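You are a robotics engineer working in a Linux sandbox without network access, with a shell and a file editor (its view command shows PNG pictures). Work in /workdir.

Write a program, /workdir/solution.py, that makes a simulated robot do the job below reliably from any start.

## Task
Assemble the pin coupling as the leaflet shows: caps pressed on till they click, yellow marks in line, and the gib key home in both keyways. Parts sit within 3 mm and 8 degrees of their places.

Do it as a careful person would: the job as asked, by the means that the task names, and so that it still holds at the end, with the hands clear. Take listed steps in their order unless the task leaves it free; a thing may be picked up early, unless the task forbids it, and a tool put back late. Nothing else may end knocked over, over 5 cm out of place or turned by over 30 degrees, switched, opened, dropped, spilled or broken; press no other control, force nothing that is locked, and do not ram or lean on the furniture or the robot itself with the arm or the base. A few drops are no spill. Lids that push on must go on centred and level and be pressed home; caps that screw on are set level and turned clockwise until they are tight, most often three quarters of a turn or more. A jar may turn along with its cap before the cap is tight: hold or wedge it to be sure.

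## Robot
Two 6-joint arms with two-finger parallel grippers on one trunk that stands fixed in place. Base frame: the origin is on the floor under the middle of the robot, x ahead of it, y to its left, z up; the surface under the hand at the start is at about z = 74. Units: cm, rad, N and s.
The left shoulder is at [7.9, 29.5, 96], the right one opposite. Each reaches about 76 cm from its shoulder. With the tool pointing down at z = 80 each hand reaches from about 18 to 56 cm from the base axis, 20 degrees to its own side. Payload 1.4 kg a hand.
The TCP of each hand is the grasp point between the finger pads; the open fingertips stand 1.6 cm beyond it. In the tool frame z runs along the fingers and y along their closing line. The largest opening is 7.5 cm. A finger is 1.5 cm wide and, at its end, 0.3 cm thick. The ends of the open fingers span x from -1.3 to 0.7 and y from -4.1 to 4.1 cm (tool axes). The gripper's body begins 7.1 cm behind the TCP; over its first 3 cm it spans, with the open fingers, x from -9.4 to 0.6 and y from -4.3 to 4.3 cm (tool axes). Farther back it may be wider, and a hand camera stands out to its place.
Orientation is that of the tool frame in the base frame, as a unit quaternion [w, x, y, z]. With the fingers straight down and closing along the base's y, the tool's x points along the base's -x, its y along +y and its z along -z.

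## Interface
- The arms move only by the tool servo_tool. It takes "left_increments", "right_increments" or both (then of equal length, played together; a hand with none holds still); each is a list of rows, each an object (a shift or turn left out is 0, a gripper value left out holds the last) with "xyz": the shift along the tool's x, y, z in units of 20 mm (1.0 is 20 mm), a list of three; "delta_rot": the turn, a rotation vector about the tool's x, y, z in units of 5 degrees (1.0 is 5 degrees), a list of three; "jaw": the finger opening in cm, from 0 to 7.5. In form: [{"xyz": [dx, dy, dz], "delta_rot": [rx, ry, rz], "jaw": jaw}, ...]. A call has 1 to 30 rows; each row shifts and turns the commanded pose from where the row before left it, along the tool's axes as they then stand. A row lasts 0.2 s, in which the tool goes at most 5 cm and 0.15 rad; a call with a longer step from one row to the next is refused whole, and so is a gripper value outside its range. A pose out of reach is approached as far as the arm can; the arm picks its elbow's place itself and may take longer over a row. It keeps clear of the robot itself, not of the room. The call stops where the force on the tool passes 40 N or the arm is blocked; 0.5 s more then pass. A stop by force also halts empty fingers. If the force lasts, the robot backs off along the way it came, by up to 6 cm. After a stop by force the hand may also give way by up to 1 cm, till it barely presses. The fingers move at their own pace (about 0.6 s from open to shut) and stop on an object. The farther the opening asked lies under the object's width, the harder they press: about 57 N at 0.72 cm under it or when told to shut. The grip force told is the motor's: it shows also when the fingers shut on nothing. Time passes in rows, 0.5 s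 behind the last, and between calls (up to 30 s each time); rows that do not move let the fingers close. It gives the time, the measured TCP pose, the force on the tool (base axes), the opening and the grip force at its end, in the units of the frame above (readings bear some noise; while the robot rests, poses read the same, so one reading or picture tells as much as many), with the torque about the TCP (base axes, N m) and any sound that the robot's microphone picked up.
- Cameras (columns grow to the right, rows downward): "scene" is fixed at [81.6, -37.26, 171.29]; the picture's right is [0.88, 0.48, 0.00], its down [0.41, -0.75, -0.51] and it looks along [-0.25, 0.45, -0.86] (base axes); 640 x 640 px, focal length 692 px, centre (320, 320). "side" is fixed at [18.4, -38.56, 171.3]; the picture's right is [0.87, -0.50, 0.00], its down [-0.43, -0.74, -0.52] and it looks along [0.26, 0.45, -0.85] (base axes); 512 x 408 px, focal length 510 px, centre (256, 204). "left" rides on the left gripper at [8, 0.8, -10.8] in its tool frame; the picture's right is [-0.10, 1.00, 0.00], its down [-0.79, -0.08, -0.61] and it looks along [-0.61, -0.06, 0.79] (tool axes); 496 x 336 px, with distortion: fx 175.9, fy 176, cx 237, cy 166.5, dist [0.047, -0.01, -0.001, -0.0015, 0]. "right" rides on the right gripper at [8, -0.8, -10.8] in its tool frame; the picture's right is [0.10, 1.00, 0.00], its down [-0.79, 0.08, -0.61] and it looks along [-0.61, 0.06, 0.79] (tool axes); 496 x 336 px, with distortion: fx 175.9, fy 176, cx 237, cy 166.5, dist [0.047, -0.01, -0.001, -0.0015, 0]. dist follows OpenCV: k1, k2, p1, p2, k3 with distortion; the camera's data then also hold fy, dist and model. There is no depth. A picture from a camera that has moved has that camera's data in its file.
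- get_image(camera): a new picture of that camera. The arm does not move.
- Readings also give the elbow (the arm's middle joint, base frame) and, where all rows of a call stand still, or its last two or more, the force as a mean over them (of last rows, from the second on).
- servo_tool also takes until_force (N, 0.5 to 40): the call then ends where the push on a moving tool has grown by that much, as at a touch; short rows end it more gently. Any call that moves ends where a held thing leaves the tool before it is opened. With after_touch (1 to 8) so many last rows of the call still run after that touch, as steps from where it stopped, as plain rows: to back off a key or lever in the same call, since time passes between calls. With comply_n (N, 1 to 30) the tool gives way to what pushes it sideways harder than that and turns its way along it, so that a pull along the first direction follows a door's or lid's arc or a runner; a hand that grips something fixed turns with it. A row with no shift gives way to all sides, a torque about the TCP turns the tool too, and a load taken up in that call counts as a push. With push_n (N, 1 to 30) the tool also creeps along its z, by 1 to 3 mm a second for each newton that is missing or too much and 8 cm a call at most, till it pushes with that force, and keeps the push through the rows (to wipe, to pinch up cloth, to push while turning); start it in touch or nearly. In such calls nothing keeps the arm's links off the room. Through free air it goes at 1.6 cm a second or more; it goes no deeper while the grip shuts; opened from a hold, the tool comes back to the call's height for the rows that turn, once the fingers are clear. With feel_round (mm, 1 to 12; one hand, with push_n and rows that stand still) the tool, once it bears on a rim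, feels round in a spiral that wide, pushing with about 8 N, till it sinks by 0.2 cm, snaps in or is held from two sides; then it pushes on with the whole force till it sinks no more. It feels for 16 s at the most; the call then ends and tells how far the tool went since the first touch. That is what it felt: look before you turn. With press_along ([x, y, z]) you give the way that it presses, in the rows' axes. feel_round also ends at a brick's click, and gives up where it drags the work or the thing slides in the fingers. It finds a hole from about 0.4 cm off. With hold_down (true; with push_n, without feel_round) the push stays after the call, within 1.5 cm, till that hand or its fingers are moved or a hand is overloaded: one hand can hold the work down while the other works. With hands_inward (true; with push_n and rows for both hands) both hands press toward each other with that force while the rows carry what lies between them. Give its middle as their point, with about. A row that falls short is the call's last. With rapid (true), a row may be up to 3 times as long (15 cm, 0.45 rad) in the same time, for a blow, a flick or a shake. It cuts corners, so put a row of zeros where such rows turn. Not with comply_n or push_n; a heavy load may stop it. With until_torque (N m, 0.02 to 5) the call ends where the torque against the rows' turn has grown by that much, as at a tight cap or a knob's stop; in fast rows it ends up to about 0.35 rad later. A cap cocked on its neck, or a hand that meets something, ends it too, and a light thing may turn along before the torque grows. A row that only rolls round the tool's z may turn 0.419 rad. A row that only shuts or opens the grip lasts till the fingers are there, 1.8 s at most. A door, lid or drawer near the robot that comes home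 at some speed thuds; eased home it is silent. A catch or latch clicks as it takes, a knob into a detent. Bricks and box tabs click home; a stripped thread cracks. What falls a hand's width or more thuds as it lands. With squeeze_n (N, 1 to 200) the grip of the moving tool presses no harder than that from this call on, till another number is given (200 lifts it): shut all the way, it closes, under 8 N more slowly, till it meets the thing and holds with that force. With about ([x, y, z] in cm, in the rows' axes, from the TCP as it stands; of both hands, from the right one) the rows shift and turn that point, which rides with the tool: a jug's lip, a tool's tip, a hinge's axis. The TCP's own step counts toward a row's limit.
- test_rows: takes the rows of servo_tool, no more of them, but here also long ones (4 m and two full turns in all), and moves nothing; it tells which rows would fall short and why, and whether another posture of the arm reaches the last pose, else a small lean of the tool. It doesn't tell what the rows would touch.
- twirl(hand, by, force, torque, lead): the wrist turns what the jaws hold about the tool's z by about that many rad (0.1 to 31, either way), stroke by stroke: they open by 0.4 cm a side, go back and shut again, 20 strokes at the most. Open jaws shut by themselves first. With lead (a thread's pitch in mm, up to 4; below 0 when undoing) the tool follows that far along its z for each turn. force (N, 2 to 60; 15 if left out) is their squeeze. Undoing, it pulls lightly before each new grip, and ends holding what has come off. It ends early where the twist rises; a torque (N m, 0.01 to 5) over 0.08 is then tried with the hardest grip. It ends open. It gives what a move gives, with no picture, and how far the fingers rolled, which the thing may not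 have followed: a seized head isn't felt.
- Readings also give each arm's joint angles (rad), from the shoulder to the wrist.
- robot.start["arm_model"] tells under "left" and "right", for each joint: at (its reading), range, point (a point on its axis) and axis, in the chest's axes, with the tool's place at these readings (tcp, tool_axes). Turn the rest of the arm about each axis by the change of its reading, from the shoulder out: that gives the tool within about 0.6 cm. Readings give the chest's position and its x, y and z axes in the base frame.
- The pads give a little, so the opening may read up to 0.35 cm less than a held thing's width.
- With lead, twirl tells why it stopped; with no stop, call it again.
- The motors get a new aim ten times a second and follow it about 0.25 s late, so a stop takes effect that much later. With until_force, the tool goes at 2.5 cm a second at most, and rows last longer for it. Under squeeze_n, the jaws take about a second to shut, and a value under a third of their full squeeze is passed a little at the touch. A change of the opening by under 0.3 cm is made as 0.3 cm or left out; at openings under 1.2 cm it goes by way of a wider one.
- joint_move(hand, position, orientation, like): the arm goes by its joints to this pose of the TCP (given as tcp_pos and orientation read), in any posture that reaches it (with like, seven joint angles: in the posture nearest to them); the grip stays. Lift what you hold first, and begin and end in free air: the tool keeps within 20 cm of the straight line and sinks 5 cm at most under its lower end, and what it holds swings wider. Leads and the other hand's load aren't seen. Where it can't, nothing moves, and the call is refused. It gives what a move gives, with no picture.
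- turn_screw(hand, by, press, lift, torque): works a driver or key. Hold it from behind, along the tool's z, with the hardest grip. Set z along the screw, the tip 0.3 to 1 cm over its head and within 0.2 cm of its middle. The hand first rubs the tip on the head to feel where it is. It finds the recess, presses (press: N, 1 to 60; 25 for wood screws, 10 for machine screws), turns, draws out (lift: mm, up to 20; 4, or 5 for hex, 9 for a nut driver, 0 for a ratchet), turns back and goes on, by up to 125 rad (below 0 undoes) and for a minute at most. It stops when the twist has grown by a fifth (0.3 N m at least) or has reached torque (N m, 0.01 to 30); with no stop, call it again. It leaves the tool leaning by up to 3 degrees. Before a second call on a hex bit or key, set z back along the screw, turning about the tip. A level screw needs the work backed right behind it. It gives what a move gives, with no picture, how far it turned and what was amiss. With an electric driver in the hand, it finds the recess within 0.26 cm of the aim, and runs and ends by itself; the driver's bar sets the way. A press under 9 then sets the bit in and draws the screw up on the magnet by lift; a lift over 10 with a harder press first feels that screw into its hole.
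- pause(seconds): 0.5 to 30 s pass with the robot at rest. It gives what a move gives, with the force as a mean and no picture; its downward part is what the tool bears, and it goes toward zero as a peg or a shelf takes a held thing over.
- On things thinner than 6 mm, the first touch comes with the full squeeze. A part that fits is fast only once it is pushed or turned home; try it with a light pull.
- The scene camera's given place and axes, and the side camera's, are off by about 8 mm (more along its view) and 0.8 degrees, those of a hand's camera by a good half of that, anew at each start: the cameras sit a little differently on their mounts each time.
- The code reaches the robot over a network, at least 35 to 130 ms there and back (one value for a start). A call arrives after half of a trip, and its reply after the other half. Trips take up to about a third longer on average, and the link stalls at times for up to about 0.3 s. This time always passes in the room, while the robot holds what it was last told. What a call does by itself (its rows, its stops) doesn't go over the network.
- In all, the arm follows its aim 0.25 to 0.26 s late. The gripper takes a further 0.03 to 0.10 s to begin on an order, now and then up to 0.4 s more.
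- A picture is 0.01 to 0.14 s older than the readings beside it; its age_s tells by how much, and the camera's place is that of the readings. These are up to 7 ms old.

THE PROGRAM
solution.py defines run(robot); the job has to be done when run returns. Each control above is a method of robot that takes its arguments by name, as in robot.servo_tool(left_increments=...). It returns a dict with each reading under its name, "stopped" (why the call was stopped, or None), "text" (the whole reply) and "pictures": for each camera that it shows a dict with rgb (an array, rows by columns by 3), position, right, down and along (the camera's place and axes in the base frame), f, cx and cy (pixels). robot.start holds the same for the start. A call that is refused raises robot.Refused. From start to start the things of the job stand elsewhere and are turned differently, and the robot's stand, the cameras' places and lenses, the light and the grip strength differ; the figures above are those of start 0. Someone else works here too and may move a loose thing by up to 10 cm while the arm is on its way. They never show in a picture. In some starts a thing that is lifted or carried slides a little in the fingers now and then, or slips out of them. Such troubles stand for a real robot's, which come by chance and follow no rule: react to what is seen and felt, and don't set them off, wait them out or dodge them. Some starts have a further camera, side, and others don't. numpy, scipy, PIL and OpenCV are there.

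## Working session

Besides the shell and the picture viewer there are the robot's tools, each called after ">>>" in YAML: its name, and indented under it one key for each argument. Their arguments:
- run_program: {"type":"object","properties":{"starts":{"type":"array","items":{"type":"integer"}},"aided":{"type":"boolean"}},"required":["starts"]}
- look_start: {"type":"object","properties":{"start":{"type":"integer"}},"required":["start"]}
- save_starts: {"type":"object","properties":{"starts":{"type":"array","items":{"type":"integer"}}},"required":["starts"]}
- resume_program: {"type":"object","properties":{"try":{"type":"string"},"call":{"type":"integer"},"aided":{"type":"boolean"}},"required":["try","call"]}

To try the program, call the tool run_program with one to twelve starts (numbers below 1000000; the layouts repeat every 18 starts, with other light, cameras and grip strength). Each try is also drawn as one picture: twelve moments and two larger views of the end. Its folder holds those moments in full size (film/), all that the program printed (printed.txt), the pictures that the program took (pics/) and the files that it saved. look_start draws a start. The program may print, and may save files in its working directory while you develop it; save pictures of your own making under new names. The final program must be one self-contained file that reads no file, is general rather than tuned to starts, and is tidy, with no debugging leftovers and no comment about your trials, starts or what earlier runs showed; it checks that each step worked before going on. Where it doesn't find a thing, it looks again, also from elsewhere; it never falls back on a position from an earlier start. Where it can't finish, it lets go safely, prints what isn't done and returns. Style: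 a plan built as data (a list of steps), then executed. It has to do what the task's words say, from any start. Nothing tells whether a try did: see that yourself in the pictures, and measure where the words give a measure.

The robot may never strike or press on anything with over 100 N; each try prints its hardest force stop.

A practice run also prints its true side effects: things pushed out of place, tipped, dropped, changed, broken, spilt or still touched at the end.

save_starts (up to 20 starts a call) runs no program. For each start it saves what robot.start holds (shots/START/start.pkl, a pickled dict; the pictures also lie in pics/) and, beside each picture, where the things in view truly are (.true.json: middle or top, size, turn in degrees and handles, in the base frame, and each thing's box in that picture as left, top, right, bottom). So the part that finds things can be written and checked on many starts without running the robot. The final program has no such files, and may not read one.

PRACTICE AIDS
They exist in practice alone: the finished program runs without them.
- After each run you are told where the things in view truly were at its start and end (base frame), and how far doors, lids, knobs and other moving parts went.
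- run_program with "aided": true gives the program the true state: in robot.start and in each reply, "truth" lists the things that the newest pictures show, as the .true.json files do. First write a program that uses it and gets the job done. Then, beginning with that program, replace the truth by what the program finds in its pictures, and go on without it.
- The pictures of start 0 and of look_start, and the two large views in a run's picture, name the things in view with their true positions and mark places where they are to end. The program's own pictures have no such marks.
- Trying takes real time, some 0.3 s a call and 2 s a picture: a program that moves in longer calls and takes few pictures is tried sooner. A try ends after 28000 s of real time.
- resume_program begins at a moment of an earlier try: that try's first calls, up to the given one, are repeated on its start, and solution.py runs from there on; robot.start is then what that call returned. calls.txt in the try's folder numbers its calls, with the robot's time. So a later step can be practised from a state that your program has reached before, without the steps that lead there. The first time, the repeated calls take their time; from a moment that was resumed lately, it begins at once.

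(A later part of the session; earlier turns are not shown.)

```bash
cd /workdir && cat p/70_scene.py p/88_work.py p/90_plan.py
```

```text
# ---------------------------------------------------------------- the scene

FAIR_RATE, GOOD_RATE, FINGER_RATE, MOST_SURPRISE = 0.23, 0.35, 0.6, 30
POOR_MERIT, DOUBTFUL_MERIT, LEAST_MERIT, GOOD_MERIT = 0.6, 0.75, 0.9, 1.0
CLEAR_MERIT, FAIR_MERIT, SURE_MERIT = 1.15, 1.25, 1.7


class Scene:
    """The things and the hands, kept up to date from pictures."""

    def __init__(self, robot):
        self.robot, self.belief, self.things, self.table_colours = robot, Belief(), [], {}
        self.ends = (-56.0, 56.0)     # how far the table is known to go to the right and to the left
        self.edge = np.float32([(15, -70), (90, -70), (90, 70), (15, 70)])
        self.bare = np.zeros((0, 3))  # points at which the table's top was seen
        self.lost = []                # and near which parts went missing
        self.upset = False            # whether any has so far
        self.empty = []               # points at which a close look showed no part
        self.shunned = []             # hands and tool poses with which the present step went wrong
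        self.begun = []               # kinds and seats: where that step may have left a part
        self.hands = {name: Hand(self.belief, name, robot.start) for name in SIDES}
        self.cameras = {name: hand.camera for name, hand in self.hands.items()}
        for name, picture in robot.start["pictures"].items():
            if name not in self.cameras:
                axes = Rotation.from_matrix(np.c_[picture["right"], picture["down"], picture["along"]])
                self.cameras[name] = Frame(self.belief, pose(picture["position"], axes.as_matrix()),
                                           spread_of(0.7, 0.7, 1.3, 0.7, 0.7, 0.7))

    def read(self, reply):
        for hand in self.hands.values():
            hand.read(reply)

    def all(self, *kinds):
        return [thing for thing in self.things if thing.kind in kinds]

    def doubts(self, thing):
        """How many reasons there are not to count on a thing."""
        troubles = sum(norm(T[:3, 3] - thing.middle) < 3 for _, T in self.shunned) * (thing.state == "loose")
        return 0 if thing.state in ("held", "seated") else troubles + (not thing.is_sure)

    def lacks(self, kinds):
        return [kind for kind in kinds if sum(not self.doubts(thing) for thing in self.all(kind)) < kind.count]

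    def add(self, kind, local, spread, parent=None):
        self.things.append(Thing(self.belief, kind, local, spread, parent))
        return self.things[-1]

    def on(self, thing):
        return [other for other in self.things if other.parent is thing]

    def forget(self, thing):
        for other in self.on(thing):
            other.attach(None)
        self.things.remove(thing)
        self.belief.drop(thing)

    def weed(self):
        """Forgets what is in doubt of the kinds of which enough are known."""
        for thing in [thing for thing in self.things if thing.state == "loose" and not thing.is_sure and not self.lacks([thing.kind])]:
            self.forget(thing)

    def racks_under(self, thing):
        return [rack for rack in self.all(*RACKS) if rack.kind.shape.distance(carry(inv(rack.T), [thing.T[:3, 3]]))[0] < 0.5]

    def lose(self, thing):
        """Forgets a part that isn't where it was, with the rack that it stood in and all that is on that."""
        racks = set(self.racks_under(thing))
        self.lost.append(np.r_[thing.middle[:2], TABLE + 1])
        self.upset = True
        for other in [other for other in self.things if other is thing or racks & set(self.racks_under(other))]:
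            self.forget(other)

    def failures(self, hand, T):
        """How often the present step has gone wrong with a hand about a pose."""
        return sum(math.exp(-norm((T - there)[:3, 3] / 4) ** 2 - norm((T - there)[:3, :3] / 0.5) ** 2)
                   for who, there in self.shunned if who is hand)

    def inland(self, point):
        """How far a point is within the table's edge."""
        return cv2.pointPolygonTest(self.edge, point[:2].tolist(), True)

    def ground_at(self, point):
        """The height of the large things' top at a point."""
        heights = [TABLE]
        for thing in self.all(UPPER, *FIXTURES):
            over = carry(inv(thing.T), [[*point[:2], TABLE + 50]])
            for solid in thing.kind.shape.solids:
                near, far = solid.span(over, -Z[None], 0)
                heights += [TABLE + 50 - near[0]] * bool(far[0] > near[0])
        return max(heights)

    def grounds(self, view, uv, height):
        """The heights of the surfaces on which a thing may stand whose middle, that high over them, shows there."""
        levels = TABLE + np.array([0, PLATE_TOP, 1.17, 1.4, 2.0, FLANGE_TOP, FLANGE_TOP + 2.4])
        return [z for z in levels if any(abs(self.ground_at(p) - z) < 0.11 for p in view.on_plane(uv + disc(3, 3), z + height))]

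    def placed(self, but=None):
        return [(thing.kind.shape, thing.T) for thing in self.things if thing is not but]

    def picture(self, camera, picture=None, keep=False):
        """Takes a picture. One to keep gets a frame of its own, which stays when the hand moves on."""
        frame = self.cameras[camera]
        view = View(picture or self.robot.get_image(camera=camera)["pictures"][camera], frame.copy() if keep else frame)
        shapes = [(hand.shape, hand.T) for hand in self.hands.values()]
        shapes += [(arm_shape(hand.side, hand.true_q), pose()) for name, hand in self.hands.items() if name != camera]
        view.robot = [(shape, inv(view.frame.T) @ T) for shape, T in shapes]
        view.balance(view.paint(shapes + self.placed(), 4), self.table_colours.setdefault(camera, []))
        return view

    def blockers(self, view, shape, T, but=None):
        return view.before(shape, T, self.placed(but) + view.robot_shapes())

    def sight(self, view, thing, spread=None):
        """Fits a thing in a picture, within its doubt or a smaller spread, and learns from the fit if it is sound."""
        shape, A = thing.kind.shape, thing.rates_from(view.frame)
        fit = view.fit(shape, thing.T, A @ self.belief.P @ A.T if spread is None else spread, self.blockers(view, shape, thing.T, thing))
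        if fit and fit.rate > (GOOD_RATE if fit.loose else FAIR_RATE) and fit.surprise < MOST_SURPRISE:
            self.belief.absorb(A, fit.H, fit.g)
            view.seen[thing] = fit
        return view.seen.get(thing)

    def sight_fingers(self, view, hand):
        """Learns where a hand's camera sits from its fingers, which at first may be well nearer or farther than told."""
        A = hand.rates_from(view.frame)
        starts = [shifted(hand.T, far * view.frame.T[:3, 2]) for far in ([0] if hand.finger_looks else np.arange(-2.4, 2, 0.6))]
        fits = [(view.fit(hand.shape, T, A @ self.belief.P @ A.T, []), T) for T in starts]
        rate, fit, T = max([(fit.rate, fit, T) for fit, T in fits if fit], key=first, default=(0, None, None))
        if rate > FINGER_RATE:
            self.belief.absorb(A, fit.H, fit.g + fit.H @ twist_of(inv(hand.T) @ T))
            hand.finger_looks += 1

    def mind_slide(self, view, hand):
        """Lets the held part slide up or down in the fingers if the hand's picture fits that clearly better."""
        thing, shape, slide = hand.held, hand.held.kind.shape, level_spread(hand.held.T, 0.05, 0.5, 0.5, 0.4)
        blockers, spread = self.blockers(view, shape, thing.T, thing), thing.doubt(view.frame)
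        stayed, slid = (view.fit(shape, thing.T, spread + more, blockers) for more in (0, slide))
        if stayed and slid and slid.rate > max(GOOD_RATE, stayed.rate + 0.15):
            thing.loosen(slide)
            hand.allow_slip(0.05, 1, 0.1)

    def mind_turn(self, view, hand):
        """Shifts and turns the held key between the pads if a picture from its side fits that clearly better."""
        key, pads, slip = hand.held, pose(hand.hold.pinch), hand.slip(0.1, 5, 0.4)
        blockers, spread = self.blockers(view, KEY.shape, key.T, key), key.doubt(view.frame)
        stayed = view.fit(KEY.shape, key.T, spread, blockers)
        fits = [view.fit(KEY.shape, key.T @ pads @ pose(R=turn(angle * key.local[1, :3])) @ inv(pads), spread + slip, blockers)
                for angle in np.radians([0, -14, 14])]
        rate, T = max([(fit.rate, fit.T) for fit in fits if fit], key=first, default=(0.0, None))
        if stayed and rate > max(FINGER_RATE, stayed.rate + 0.2):
            key.rebase(inv(key.T) @ T)
            key.loosen(slip / 4)

    def near(self, point, reach):
        return [thing for thing in self.things if thing.kind.holds and norm(thing.middle - point) < reach]

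    def learn(self, view, hand, wanted):
        if hand and not hand.held and hand.width > 1.2 and hand.finger_looks < 16:
            self.sight_fingers(view, hand)
        if hand and hand.held:
            self.mind_slide(view, hand)
        for thing in dict.fromkeys(self.all(BASE) + self.all(UPPER, *FIXTURES) + list(wanted)):
            if view.shows(view.pixels(carry(thing.T, thing.kind.shape.corners))).any():
                if thing.kind is KEY and thing.state == "held" and thing.parent is not hand:
                    self.mind_turn(view, thing.parent)
                self.sight(view, thing)
        view.amiss = not view.seen and any(view.outline(BASE.shape, base.T, self.blockers(view, BASE.shape, base.T, base), 3.0).share > 0.25
                                           for base in self.all(BASE))

    def look(self, camera, *wanted, keep=False, again=True):
        """Takes a picture and learns from the large things in it and from the wanted ones."""
        view = self.picture(camera, keep=keep)
        self.learn(view, self.hands.get(camera), wanted)
        if not (view.amiss and again):
            return view
        if keep:
            self.belief.drop(view.frame)
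        self.read(self.robot.pause(seconds=2.0))
        return self.look(camera, *wanted, keep=keep, again=False)


# ---------------------------------------------------------------- taking parts and putting them in

LINED_UP = 0.1        # how far beside its seat a part may stand before it is pushed in
HOME = 0.25           # and how far from its place when it is in
PRESS_FORCE = 12.0
TRIES = 16


def centred(hold, grip):
    """A part's pose in the tool frame once the pads have squared and centred it."""
    R = turn(np.cross(grip[:3, 2], unit(grip[:3, 2] * (Y if hold.endwise else 1 - Y)))) @ grip[:3, :3]
    if hold in KEY.holds:
        face = R[:, abs(R[1]).argmax()]
        R = turn(np.cross(face, np.sign(face[1]) * Y)) @ R
    return pose(carry(grip, hold.pinch) * (1, 0, 1) - R @ hold.pinch, R)


def offset(thing, seat):
    """Where a part's foot stands in a seat's frame."""
    return carry(inv(seat.T), thing.T[:3, 3])


def turn_in(thing, seat):
    return azimuth((inv(seat.T) @ thing.T)[:3, 0])


def has_caught(thing, seat):
    return is_upright(thing.T) and -0.8 < offset(thing, seat)[2] < seat.bite and norm(offset(thing, seat)[:2]) < 0.9


def is_aligned(thing, seat):
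    return not thing.kind.keyed or abs(turn_in(thing, seat)) < rad(6)


class Worker:
    def __init__(self, robot):
        self.scene = Scene(robot)
        self.motion = Motion(robot, self.scene)
        self.lookout = Lookout(self.scene, self.motion)
        self.attempt = None     # the hand at work and the pose that it is to go to

    # ---- taking

    def reach_for(self, thing, stance):
        """Brings the open fingers round a part, looking at it on the way."""
        hand, motion = stance.hand, self.motion

        def tool(height=0.0):
            return steadied(hand, shifted(stance.tool(thing.T), height * Z), Z)

        self.attempt = hand, tool()
        motion.travel(hand, hover_of(hand, tool(), stance.lift), tool(), max(stance.opening, stance.grip.hold.width + 2))
        self.lookout.confirm(hand, thing, 0.6 if is_upright(thing.T) else 0.25)
        motion.line(hand, hover_of(hand, tool(), stance.lift - 0.6), jaw=stance.opening)
        self.lookout.confirm(hand, thing)
        motion.lower(hand, tool(0.3), TOUCH_FORCE + 6, step=0.5)
        hand.idle = hand.force
        for share in (1.0, 0.8, 0.7, 0.7):
            self.scene.look(hand.name, thing)
            miss = (tool() - hand.T)[:3, 3] * (1, 1, not hand.bears())
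            if norm(miss[:2]) < 0.2 and abs(miss[2]) < 0.12:
                break
            motion.line(hand, pose(hand.T[:3, 3] + share * miss, tool()[:3, :3]), until_force=TOUCH_FORCE + 6)
        spare = fingertips(tool()) - carry(thing.T, thing.kind.shape.corners)[:, 2].min()
        if 0 < spare < 0.2 and not thing.depth and not hand.bears():
            motion.lower(hand, tool(-0.8), TOUCH_FORCE - 2, step=0.15)
        return norm((hand.T - tool())[:3, 3]) < 0.6

    def grasp(self, thing, stance):
        hand, hold, kind = stance.hand, stance.grip.hold, thing.kind
        if self.reach_for(thing, stance):
            hand.idle = hand.force
            self.motion.jaw(hand, 0, squeeze_n=kind.squeeze)
        if not -kind.give < hand.width - hold.width < 0.12:
            self.motion.jaw(hand, stance.opening)
            self.motion.rise(hand, 1.0, stance.lift)
            thing.checked = False
            if thing.depth:
                self.scene.lose(thing)
            raise Trouble(f"the fingers missed the {kind.name}")
        thing.rebase(stance.variant)
        slip = (0.08, 1.5) if is_upright(thing.T) else (0.15, 4.0)
        spin = 0.5 + deg(math.sqrt(thing.doubt(hand)[5, 5])) * (kind is not KEY)
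        thing.reset(centred(hold, inv(hand.T) @ thing.T), spread_of(0.02, 0.02, 0.02, 0.3, 0.3, spin), hand)
        hand.held, hand.hold, thing.state = thing, hold, "held"
        hand.allow_slip(*slip, 0.05 + 0.05 * hold.width)

    # ---- putting in

    def observe(self, hand, seat, thing):
        """Looks at a part and its seat with the hand's own camera and, at a seat with a rim, with the other's."""
        if hand.held:
            hand.allow_slip(0.015, 0.3)
        stack = [seat.parent] + self.scene.on(seat.parent) * (seat.parent.kind is PIN) if seat.parent else []
        return [self.scene.look(watcher.name, *stack, thing) for watcher in [hand] + [self.motion.other(hand)] * bool(seat.rims)]

    def line_up(self, hand, seat, tool, rim):
        """Comes down to just over a rim, looking after each step."""
        for height in [1.0] * bool(norm(offset(hand.held, seat)[:2]) > 0.4) + [0.55, 0.5, 0.45]:
            self.motion.line(hand, tool(rim + height), until_force=TOUCH_FORCE + 6)
            self.observe(hand, seat, hand.held)
            if height < 1 and norm(offset(hand.held, seat)[:2]) < LINED_UP:
                break

    def push(self, hand, seat, force, **options):
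        self.motion.press(hand, force, seat.T[:3, 2], **options)
        hand.allow_slip(0.05, 1)
        self.observe(hand, seat, hand.held)

    def insert(self, hand, seat, tool, feel):
        """Lowers the held part into a seat, feeling round on a rim if asked to. Returns whether it has caught."""
        thing, last_rim = hand.held, min(seat.rims, default=0.0)
        for rim in seat.rims:
            self.line_up(hand, seat, tool, rim)
        hand.idle = hand.force
        if seat.parent in self.scene.all(BASE, PIN, UPPER):
            self.scene.begun = [(thing.kind, seat)]
        for force in (TOUCH_FORCE, TOUCH_FORCE + 5):
            self.motion.lower(hand, tool(-1.0), force, up=seat.over(1)[:3, 3] - seat.T[:3, 3])
            hand.allow_slip(0.05, 1)
            self.observe(hand, seat, thing)
            height = (thing.T - seat.T)[2, 3]
            if height < max(seat.bite, HOME) or abs(height - last_rim) < 0.15:
                break
        if seat.rims and height > seat.bite - 0.15 * seat.clicks and (feel or height < last_rim - 0.15):
            self.push(hand, seat, PRESS_FORCE, feel_round=3)
        return has_caught(thing, seat) or not seat.rims

    def press_home(self, hand, seat):
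        """Presses the held part on if it needs that."""
        for more in (0, 5) if seat.force or (seat.rims and offset(hand.held, seat)[2] > HOME / 2) else ():
            self.push(hand, seat, max(seat.force, PRESS_FORCE) + more)
            if self.motion.clicked if seat.clicks else offset(hand.held, seat)[2] < HOME / 2:
                break

    def stance_at(self, hand, seat):
        """How a hand can have its part in a seat or, failing that, deep enough to let go of it."""
        grip, most = Grip(hand.hold, hand.held.local), seat.bite - 0.1 if seat.rims else 1.0
        for care, short in [(care, 0.0) for care in CARES] + [(CARES[-1], most / 2), (CARES[-1], most)]:
            stance = Planner(self.scene, hand.held, care).put(hand, grip, seat, short)
            if stance:
                return stance
        raise Trouble(f"no room to put the {hand.held.kind.name} in as it is held")

    def put(self, hand, seat):
        """Takes the held part to a seat and leaves it there."""
        thing, motion, pushes = hand.held, self.motion, 0

        def tool(height):
            return steadied(hand, seat.over(height) @ stance.variant @ inv(thing.local), thing.local[:3, 3])

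        for _ in range(5):
            stance = self.stance_at(hand, seat)
            self.attempt = hand, tool(0)
            motion.travel(hand, hover_of(hand, tool(0), stance.lift), tool(0))
            if seat.rims:
                self.lookout.watch(hand, tool(min(seat.rims)), tool(0))
            self.observe(hand, seat, thing)
            if norm(twist_of(inv(stance.grip.local) @ thing.local) * (1, 1, 1, 3, 3, 0)) > 0.5:
                continue
            if self.insert(hand, seat, tool, feel=pushes > 0):
                if TILTS[0] - rad(4) < tilt_of(hand.T) < STEEPEST:
                    self.press_home(hand, seat)
                return self.let_go(hand, seat, stance)
            height, pushes = offset(thing, seat)[2], pushes + 1
            motion.rise(hand, seat.depth + 0.4 - height, max(stance.lift - height, 1.0))
            hand.allow_slip(0.05, 1, 0.1)
            if pushes == 2:
                self.scene.shunned.append(self.attempt)
            elif pushes > 2:
                break
        raise Trouble(f"the {thing.kind.name} doesn't go in")

    def let_go(self, hand, seat, stance):
        """Opens the fingers, lifts them clear and looks whether the part has stayed."""
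        thing, place = hand.held, seat.turned(turn_in(hand.held, seat))
        if not seat.rims:
            place.local = shifted(place.local, (thing.T - place.T)[:3, 3] * (1, 1, 0))
        if seat.lean:
            self.motion.line(hand, place.leant(0.85).over(0.15) @ inv(thing.local), partly=True, until_force=TOUCH_FORCE + 6)
        hand.held, thing.state = None, "loose"
        self.settle(thing, place.leant())
        if seat.parent in self.scene.all(*RACKS):
            seat.parent.loosen(level_spread(seat.parent.T, 0.1, 0.5, 0, 0))
        if seat.parent in self.scene.all(PIN):
            seat.parent.loosen(spread_of(0.01, 0.01, 0, PIN.wobble, PIN.wobble, 0))
        self.motion.jaw(hand, stance.opening)
        self.motion.rise(hand, 1.0, stance.lift)
        thing.checked = place.T[2, 2] > 0.99
        if thing.checked and not self.has_stayed(hand, thing, place):
            self.scene.lose(thing)
            raise Trouble(f"the {thing.kind.name} hasn't stayed in its place")
        if thing.checked and thing.kind is SHAFT:
            self.lookout.find_keyway(thing)

    def settle(self, thing, place):
        """Takes a part to be at rest in a place."""
        room = deg(place.lean) / 6
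        spread = level_spread(place.T, 0.03 * (1 + room) if place.rims else 0.5, 2 + room, thing.kind.wobble + room, 0.12)
        thing.reset(place.local, spread, place.parent)
        thing.depth = place.depth

    def has_stayed(self, hand, thing, place):
        """Whether a part shows in its place from two sides."""
        own, *others = views = self.observe(hand, place, thing)
        merit = self.judge(views, thing, place)
        if merit > CLEAR_MERIT and all(Search(self.scene, [view], thing).worth()[0] > GOOD_MERIT for view in others):
            return True
        for viewer in islice(self.lookout.circle(thing, thing.middle, azimuth(thing.middle - own.eye)), 2):
            merit = self.judge([self.scene.look(viewer.name, thing)], thing, place)
            if merit > CLEAR_MERIT:
                break
        return merit > DOUBTFUL_MERIT

    def judge(self, views, thing, place):
        """How well some pictures bear out a part in its place, or else leaning, higher up or turned; it is taken to be there."""
        search = Search(self.scene, views, thing)
        merit = search.worth()[0]
        others = place.leanings() + (place.heights() if merit < SURE_MERIT else [])
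        others += [place.turned(quarter * math.pi / 2) for quarter in (1, 2, 3) if thing.kind.mark]
        rival, other = search.best_of(thing.kind, others)
        if rival > max(merit + 0.15, CLEAR_MERIT):
            self.settle(thing, other)
            return rival
        return merit

    def set_down(self, hand):
        """Stands or lays the held part where there is room for it."""
        planner, grip = Planner(self.scene, hand.held), Grip(hand.hold, hand.held.local)
        on_table = [place for place in planner.stands(anyhow=True) if not place.rims]
        for places, short in ((planner.stands(), 0.0), (planner.beds(), 0.0), (on_table + planner.beds(), 1.0)):
            for place in places:
                stance = planner.put(hand, grip, place, short)
                if stance and self.scene.failures(hand, stance.tool(place.T)) < 0.5:
                    return self.put(hand, place)
        raise GiveUp(f"no place for the {hand.held.kind.name}")

    # ---- whole steps

    def choose(self, kind, seat):
        """A loose part of a kind and its route to a seat. One that lies goes first, while there is most room."""
        scene = self.scene
        self.lookout.check(kind)

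        def rank(choice):
            care, thing = choice
            return scene.doubts(thing), care == CARES[-1], is_upright(thing.T), -care, norm(thing.middle - seat.T[:3, 3])

        for care, thing in sorted(product(CARES, [thing for thing in scene.all(kind) if thing.state == "loose"]), key=rank):
            if not thing.turn_known and is_upright(thing.T):
                self.lookout.find_keyway(thing)
            route = Planner(self.scene, thing, care).route(seat)
            if route.pick:
                return thing, route
        return None, None

    def bring(self, thing, route):
        stance = route.pick
        self.grasp(thing, stance)
        self.motion.rise(stance.hand, thing.depth + 0.4, thing.depth + 2, thing.T[:3, 2] if thing.depth else Z)
        self.scene.look(stance.hand.name, thing)
        self.put(stance.hand, route.seat)

    def press_again(self, thing, seat):
        """Grips a part that has caught in its seat anew, with the soft wrist right over it, and presses it on."""
        planner = Planner(self.scene, thing, 0.5)
        picks = sorted(planner.picks(thing.T, thing.depth), key=lambda pick: pick.cost + 5 * overhang(pick.tool(thing.T)))
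        stance = next((pick for pick in picks if planner.put(pick.hand, pick.grip, seat)), None)
        if not stance:
            raise Trouble(f"no room to press the {thing.kind.name} on")
        self.grasp(thing, stance)
        self.scene.shunned.append(self.attempt)
        self.press_home(stance.hand, replace(seat, force=max(seat.force, PRESS_FORCE)))
        self.let_go(stance.hand, seat, replace(stance, lift=max(stance.lift, seat.depth + 1.2)))

    def free_hands(self):
        for hand in self.scene.hands.values():
            if hand.held:
                self.set_down(hand)

    def fit_part(self, kind, seat):
        """Brings a part of a kind home in a seat and returns it."""
        self.motion.clicked, presses, swings = False, 0, [0.0, 0.5, -0.5]
        self.scene.shunned, self.scene.begun, self.scene.empty = [], [], []
        for _ in range(TRIES):
            try:
                self.attempt = None
                self.free_hands()
                self.lookout.seek_lost()
                thing = next((thing for thing in self.scene.all(kind) if has_caught(thing, seat)), None)
                if thing and not thing.turn_known:
                    self.lookout.find_keyway(thing)
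                if thing and is_aligned(thing, seat):
                    if norm(offset(thing, seat)) < HOME and (not seat.clicks or self.motion.clicked or presses > 3):
                        thing.state = "seated"
                        thing.attach(seat.parent)
                        return thing
                    presses += 1
                    self.press_again(thing, seat)
                    continue
                thing, route = self.choose(kind, seat)
                if thing and (self.scene.doubts(thing) + len(swings) < 5 or not swings):
                    self.bring(thing, route)
                elif swings:
                    self.lookout.survey(swings.pop(0))
                else:
                    raise GiveUp(f"no {kind.name} can be found or reached")
            except GiveUp:
                raise
            except Exception as trouble:
                print(trouble)
                self.scene.shunned += [self.attempt] * bool(self.attempt)
        raise GiveUp(f"the {kind.name} could not be put in")

    def stand_down(self):
        """Lets go of what is held, over the table if there is no better place, and draws both hands back."""
        for action in (self.free_hands, self.free_hands, self.lay_down, self.motion.park_both):
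            try:
                action()
            except (Trouble, GiveUp) as trouble:
                print(trouble)

    def lay_down(self):
        for hand in self.scene.hands.values():
            if hand.held:
                self.motion.lower(hand, shifted(hand.T, (TABLE - fingertips(hand.T)) * Z), TOUCH_FORCE, step=0.5)
                self.scene.forget(hand.held)
                hand.held = None
                self.motion.jaw(hand, hand.width + 1.5)
                self.motion.rise(hand, 4.0, 6.0)


# ---------------------------------------------------------------- the plan

@dataclass
class Step:
    name: str
    kind: Kind
    on: str          # the step whose part carries it
    at: tuple        # its place in that part's frame
    rims: tuple      # the rest is as in Seat
    bite: float
    force: float = 0.0
    clicks: bool = False


PINS = list(enumerate(sorted(PIN_PLACES), 1))
PLAN = [
    Step("centring piece", CENTRING, "lower half", (0, 0, FLANGE_TOP - 0.6), (0.6,), 0.35),
    *[Step(f"pin {i}", PIN, "lower half", (*at, FLANGE_TOP - 1.3), (1.3,), 1.0) for i, at in PINS],
    *[Step(f"washer {i}", WASHER, f"pin {i}", (0, 0, 1.8), (2.7,), 1.7) for i, _ in PINS],
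    *[Step(f"buffer {i}", BUFFER, f"pin {i}", (0, 0, 2.2), (2.3,), 1.9, 20) for i, _ in PINS],
    *[Step(f"cap {i}", CAP, f"pin {i}", (0, 0, 3.9), (0.6,), 0.45, 25, clicks=True) for i, _ in PINS],
    Step("upper half", UPPER, "lower half", (0, 0, FLANGE_TOP + 1.0), (2.75, 1.5), 1.2),
    Step("shaft", SHAFT, "upper half", (0, 0, 0.6), (2.8,), 2.4),
    Step("gib key", KEY, "upper half", (0, 1.02, HUB_TOP - 2.5), (5.9, 2.5), 2.1, 20),
]


def find_base(worker):
    worker.lookout.first_look()
    for swing in (0.0, 0.5, -0.5):
        worker.lookout.survey(swing)
        if worker.scene.all(BASE):
            return worker.scene.all(BASE)[0]
    raise GiveUp("the lower half can't be found")


def carry_out(worker, step, done):
    seat = Seat(done[step.on], pose(step.at), step.rims, step.bite, step.force, step.clicks)
    done[step.name] = worker.fit_part(step.kind, seat)


def run(robot):
    worker, done = Worker(robot), {}
    try:
        done["lower half"] = find_base(worker)
        for step in PLAN:
            carry_out(worker, step, done)
    except GiveUp as reason:
        print(reason)
    finally:
        worker.stand_down()
        left = [step.name for step in PLAN if step.name not in done]
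        print("Not done: " + ", ".join(left) if left else "The coupling is assembled.")
```

```bash
cd /workdir && cat p/76_grips.py p/00_head.py
```

```text
# ---------------------------------------------------------------- choosing grips

TILTS = np.radians([-32, -25, -15, -5, 5, 15, 25, 33, 40, 46, 51, 55, 58, 62])
KEY_SPINS = [spun(rad(angle)) for angle in range(-45, 46, 15)]     # closing fingers turn the key in a round hole
ASKEW = np.radians([0, 22, -22])                                   # and a part that lies, though a long round one may slip
MARGINS = {0.7: 0.0, 0.45: 0.3, 0.25: 1.0}     # room between an open finger and the part, and its cost
REGRIP_COST, RETRY_COST = 4.0, 3.0
STEEPEST = rad(63)     # tilt of the fingers, unless there is no other way
PLAY_ALONG = 0.3       # by which the fingers may miss their place along a part that lies
TOPPLE = 104           # the tilt from which a cap that is upside down falls on its side


@dataclass(eq=False)
class Grip:
    hold: Hold
    local: np.ndarray     # the part's pose in the tool frame


@dataclass(eq=False)
class Stance:
    """How a hand stands to a part that it takes or puts down."""
    cost: float
    hand: Hand
    grip: Grip
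    variant: np.ndarray   # a turn of the part that makes no difference to the job
    opening: float
    lift: float           # how much higher the part and the open fingers are free

    def tool(self, P):
        return P @ self.variant @ inv(self.grip.local)


@dataclass
class Route:
    """A grip for a part and the seat that it takes the part to, with the cost of the whole way."""
    cost: float = math.inf
    pick: Stance = None
    seat: Seat = None


def pad_point(tilt, rise):
    """The point of a pad that is to meet a part, that high over the pad's lowest corner."""
    ahead, _, up = attitude(0, tilt)
    outline = np.array([(PAD_NEAR, 0, -4), (PAD_NEAR, 0, PAD_END), (PAD_FAR, 0, PAD_END), (pad_far_edge(-4), 0, -4)])
    u, h = outline @ ahead, outline @ up
    k = h.argmin()
    near, far = np.interp(h[k] + rise, h[k::-1], u[k::-1]), np.interp(h[k] + rise, h[k:], u[k:])
    return up * (h[k] + rise) + ahead * min((near + far) / 2, near + 0.6)


def pinching(point, heading, tilt, rise):
    R = attitude(heading, tilt)
    return pose(point - R @ pad_point(tilt, rise), R)


def fingertips(T):
    """The height of the fingers' lowest corner."""
    return carry(T, [(PAD_NEAR, 0, PAD_END), (PAD_FAR, 0, PAD_END)])[:, 2].min()


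def variants_of(kind):
    return [pose()] if kind.keyed else SPINS


def is_sound(kind, grip, play=0.0):
    """Whether the fingers meet the part with their pads alone, also with some play along it."""
    def gap(more, along=0.0):
        return kind.shape.distance(carry(inv(grip.local), hand_points(grip.hold.width + more)) + along * Z).min()
    return gap(-0.4) < 0.02 < min(gap(0.2, along) for along in {-play, 0.0, play})


@lru_cache(maxsize=20)
def upright_grips(kind):
    grips = [Grip(hold, inv(pinching(hold.pinch, rad(heading), tilt, hold.rise)))
             for hold in kind.holds for heading in hold.headings for tilt in TILTS]
    return [grip for grip in grips if is_sound(kind, grip)]


def lying_grips(kind, P, care):
    """The grips for a part that doesn't stand, each with the end of it that is to come up."""
    ground, grips = carry(P, kind.shape.corners)[:, 2].min(), []
    ends = [pose()] + [pose(2 * kind.shape.middle[2] * Z, turn(math.pi * Y))] * kind.two_way
    headings = azimuth(P[:3, 2]) + np.radians([0, 180] if P[2, 2] > -0.9 else np.arange(0, 360, 30))
    for hold in [hold for hold in kind.holds if abs(P[2, 2]) < 0.3 or not hold.endwise]:
        for V in ends[:1 if hold.pinch[2] == kind.shape.middle[2] else 2]:
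            point = carry(P @ V, hold.pinch)
            rises = {min(rise, point[2] - ground - 0.14) for rise in (0.65, 0.4)}
            angles = ASKEW[:1 if hold.endwise or (kind in (PIN, SHAFT) and care == CARES[0]) else 3]
            variants = [inv(P) @ pose(point) @ spun(angle) @ pose(-point) @ P @ V for angle in angles]
            grips += [(Grip(hold, inv(pinching(point, heading + hold.endwise * math.pi / 2, tilt, rise)) @ P @ V), variants)
                      for heading, tilt, rise in product(headings, TILTS, rises)]
    return [(grip, variants) for grip, variants in grips if is_sound(kind, grip, care * PLAY_ALONG * (not grip.hold.endwise))]


def hover_of(hand, T, height):
    """The pose that high over a tool's pose, drawn back along the fingers' gap as far as it has to be."""
    behind = unit(np.cross(Z, T[:3, 1]))
    hovers = [shifted(T, height * Z + back * behind) for back in (0, 1, 2.5, 4)]
    return next((hover for hover in hovers if hand.leeway_at(angles_of(hand.side, hover)) > 0.02), hovers[0])


def awkwardness(hand, T, depth, least):
    """What speaks against a tool pose from which the hand also has to rise by depth."""
    q = angles_of(hand.side, T)
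    spare = hand.leeway_at(q)
    if spare > least:
        spare = min(spare, hand.leeway_at(angles_of(hand.side, shifted(T, (depth + 0.4) * Z))))
    if spare <= least:
        return math.inf
    return 0.12 / (spare + 0.02) + ((tilt_of(T) - rad(15)) / rad(35)) ** 2 + 0.1 * q[5] ** 2


class Planner:
    """Finds how to bring one part to a seat: at once, or by way of places where it is gripped anew."""

    def __init__(self, scene, thing, care=1.0):
        self.scene, self.thing, self.kind, self.room = scene, thing, thing.kind, Room(scene, thing, care)
        self.care, self.least_leeway, self.steepest = care, 0.02 * care, STEEPEST / care

    def stance(self, hand, grip, P, variants, depth):
        """The best way to have the part at P in that grip, or None."""
        best, tools = None, P @ np.array(variants) @ inv(grip.local)
        lowest = (tools[:, 2, :3] @ hand_points(grip.hold.width).T + tools[:, 2, 3:]).min(1)
        clear = [height > TABLE and tilt_of(T) < self.steepest for height, T in zip(lowest, tools)]
        tools, variants = tools[clear], list(compress(variants, clear))
        wider = [2.2 * abs(V[1, 0]) * (self.kind is KEY) + 1.8 * norm(V[:2, 2]) for V in variants]
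        costs = [awkwardness(hand, T, depth, self.least_leeway) + grip.hold.cost + more * (1 if is_upright(P) else 4) + RETRY_COST * self.scene.failures(hand, T)
                 for T, more in zip(tools, wider)]
        for i in np.argsort(costs):
            if costs[i] >= (best.cost if best else math.inf):
                break
            lift = max(depth, carry(P, self.kind.shape.corners)[:, 2].max() - fingertips(tools[i])) + 1.2
            hover = hover_of(hand, tools[i], lift)
            for margin, cost in MARGINS.items() if hand.leeway_at(angles_of(hand.side, hover)) > self.least_leeway else ():
                opening = grip.hold.width + 2 * margin + wider[i]
                gap = self.room.hand_gap(tools[i], opening)
                if gap > 0 and all(self.room.hand_gap(T, opening) > 0 for T in (hover, (hover + tools[i]) / 2)):
                    cost += costs[i] + 4 * max(0.25 - gap, 0)
                    if not best or cost < best.cost:
                        best = Stance(cost, hand, grip, variants[i], opening, lift)
                    break
        return best

    def picks(self, P, depth, variants=None):
        """The ways to take the part from a pose, the best first."""
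        if is_upright(P):
            grips = [(grip, variants or variants_of(self.kind)) for grip in upright_grips(self.kind)]
        else:
            grips = lying_grips(self.kind, P, self.care)
        stances = [self.stance(hand, grip, P, variants, depth) for hand in self.scene.hands.values() for grip, variants in grips]
        return sorted(filter(None, stances), key=lambda stance: stance.cost)

    def put(self, hand, grip, seat, short=0.0):
        """The best way to have the part in a seat, or that much short of it."""
        stance = self.stance(hand, grip, seat.over(short), variants_of(self.kind), max(seat.depth - short, 0))
        if stance and seat.lean:
            leant = self.stance(hand, grip, seat.leant().over(short), [stance.variant], 0)
            return leant and replace(leant, cost=(leant.cost + stance.cost) / 2, lift=max(leant.lift, stance.lift))
        return stance and replace(stance, lift=stance.lift + short)

    def leg(self, picks, seat, limit=math.inf):
        """The best route to a seat with one of some grips; it has no grip if none costs less than the limit."""
        best = Route()
        for pick in picks:
            if pick.cost >= min(best.cost, limit):
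                break
            put = self.put(pick.hand, pick.grip, seat)
            if put and pick.cost + put.cost < min(best.cost, limit):
                best = Route(pick.cost + put.cost, pick, seat)
        return best

    @cached_property
    def free_spots(self):
        """Points on the table with room for the part, those that both hands reach best first."""
        around = disc(max(self.kind.shape.radius + 2, 4), 0.5)
        around, spots = np.c_[around, np.full(len(around), 0.7)], []
        grid = [np.array([x, y, TABLE]) for x in range(24, 62, 2) for y in range(-40, 41, 2)]
        for p in sorted(grid, key=lambda p: sum((norm(p - root_of(side)) - 42) ** 2 for side in SIDES.values())):
            if (len(spots) < 12 and all(norm(p - q) > 7 for q in spots)
                    and (norm(self.scene.bare - p, axis=1) < 4).sum() > 40 and self.room.gap(p + around, 0.0) > 0.1):
                spots.append(p)
        return spots

    def stands(self, anyhow=False):
        """Places where the part can stand for a while, the safest first."""
        places = sockets_for(self.scene, self.kind, self.thing)
        if 0 in self.kind.rests or anyhow:
            places += [Seat(None, pose(p)) for p in self.free_spots]
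        return [replace(seat, local=seat.local @ V) for seat in places for V in (SPINS[::2] if self.kind.keyed else [pose()])]

    def on_table(self, tilts, spots, rolls=None):
        return [Seat(None, resting(self.kind, p, TABLE, *angles))
                for p in spots for angles in product(rolls or self.kind.rolls, tilts, range(0, 360, 30))]

    def beds(self):
        """Places where it can lie, or from which it falls on its side."""
        tilts = [tilt for tilt in self.kind.rests if 0 < abs(tilt) < 180] + [TOPPLE] * (180 in self.kind.rests)
        return self.on_table(tilts, self.free_spots)

    def by_stand(self, picks, seat, best):
        """The best route to a seat by way of a stand, unless another one is better."""
        lasts = self.picks(seat.T, seat.depth)[:40]
        for stand in self.stands():
            extra = REGRIP_COST + 4 * (self.kind is PIN and not stand.rims)
            second = self.leg(lasts, replace(stand.leant(), lean=0), best.cost - extra - picks[0].cost)
            first = self.leg(picks[:40], stand, best.cost - extra - second.cost) if second.pick else Route()
            if first.pick:
                best = replace(first, cost=first.cost + second.cost + extra)
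        return best

    def to_seat(self, picks, seat):
        """The best route to a seat, by way of a stand if that is better."""
        best = self.leg(picks, seat) if self.thing.turn_known else Route()
        return self.by_stand(picks, seat, best) if self.thing.turn_known and best.cost > REGRIP_COST + 2 else best

    def to_stand(self, picks):
        """The best route that brings a lying part to stand."""
        best = Route()
        for stand in self.stands() + self.on_table([self.kind.slant] * bool(self.kind.slant), self.free_spots[:3]):
            best = min(best, self.leg(picks, stand, best.cost), key=lambda route: route.cost)
        return best

    def to_bed(self, picks, seat):
        """A route that lays a part down elsewhere, from where it can be brought to a seat or to stand."""
        firsts = sorted((self.leg(picks[:30], bed) for bed in self.beds()), key=lambda route: route.cost)
        for first in [route for route in firsts[:20] if route.pick]:
            seconds = self.picks(first.seat.T, 0.0)
            if (self.thing.turn_known and self.leg(seconds, seat).pick) or self.to_stand(seconds).pick:
                return first
        return Route()

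    def to_open_ground(self, picks):
        """A route that takes a leaning part as it is to where it has nothing to lean on."""
        roll, tilt, _ = Rotation.from_matrix(self.thing.T[:3, :3]).as_euler("zyz", degrees=True)
        return min((self.leg(picks[:10], place) for place in self.on_table([tilt], self.free_spots[:4], [roll])),
                   key=lambda route: route.cost, default=Route())

    def route(self, seat):
        """The first stretch of the best way to a seat."""
        thing = self.thing
        picks = self.picks(thing.T, thing.depth, KEY_SPINS if self.kind is KEY and thing.depth < 2 else None)
        ways = [partial(self.to_seat, picks, seat)]
        if not is_upright(thing.T):
            ways.insert(0 if self.kind.slant else 1, partial(self.to_stand, picks))
            ways += [partial(self.to_bed, picks, seat)] + [partial(self.to_open_ground, picks)] * (not lies_flat(self.kind, thing.T))
        return next((route for route in (way() for way in ways if picks) if route.pick), Route())
"""Assembles the pin coupling in the leaflet's order.

One Kalman filter holds the poses of all things and cameras and the arms' own errors. It is fed by
fitting the things' outlines to the pictures. Each part is gripped, lined up over its seat by sight,
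pushed home and looked at again before the next step. Lengths are in cm, angles in rad.
"""
import math
from contextlib import contextmanager
from dataclasses import dataclass, replace
from functools import cached_property, lru_cache, partial
from itertools import compress, islice, permutations, product, takewhile

import cv2
import numpy as np
from scipy.linalg import block_diag
from scipy.ndimage import map_coordinates
from scipy.spatial import ConvexHull
from scipy.spatial.distance import cdist
from scipy.spatial.transform import Rotation
```

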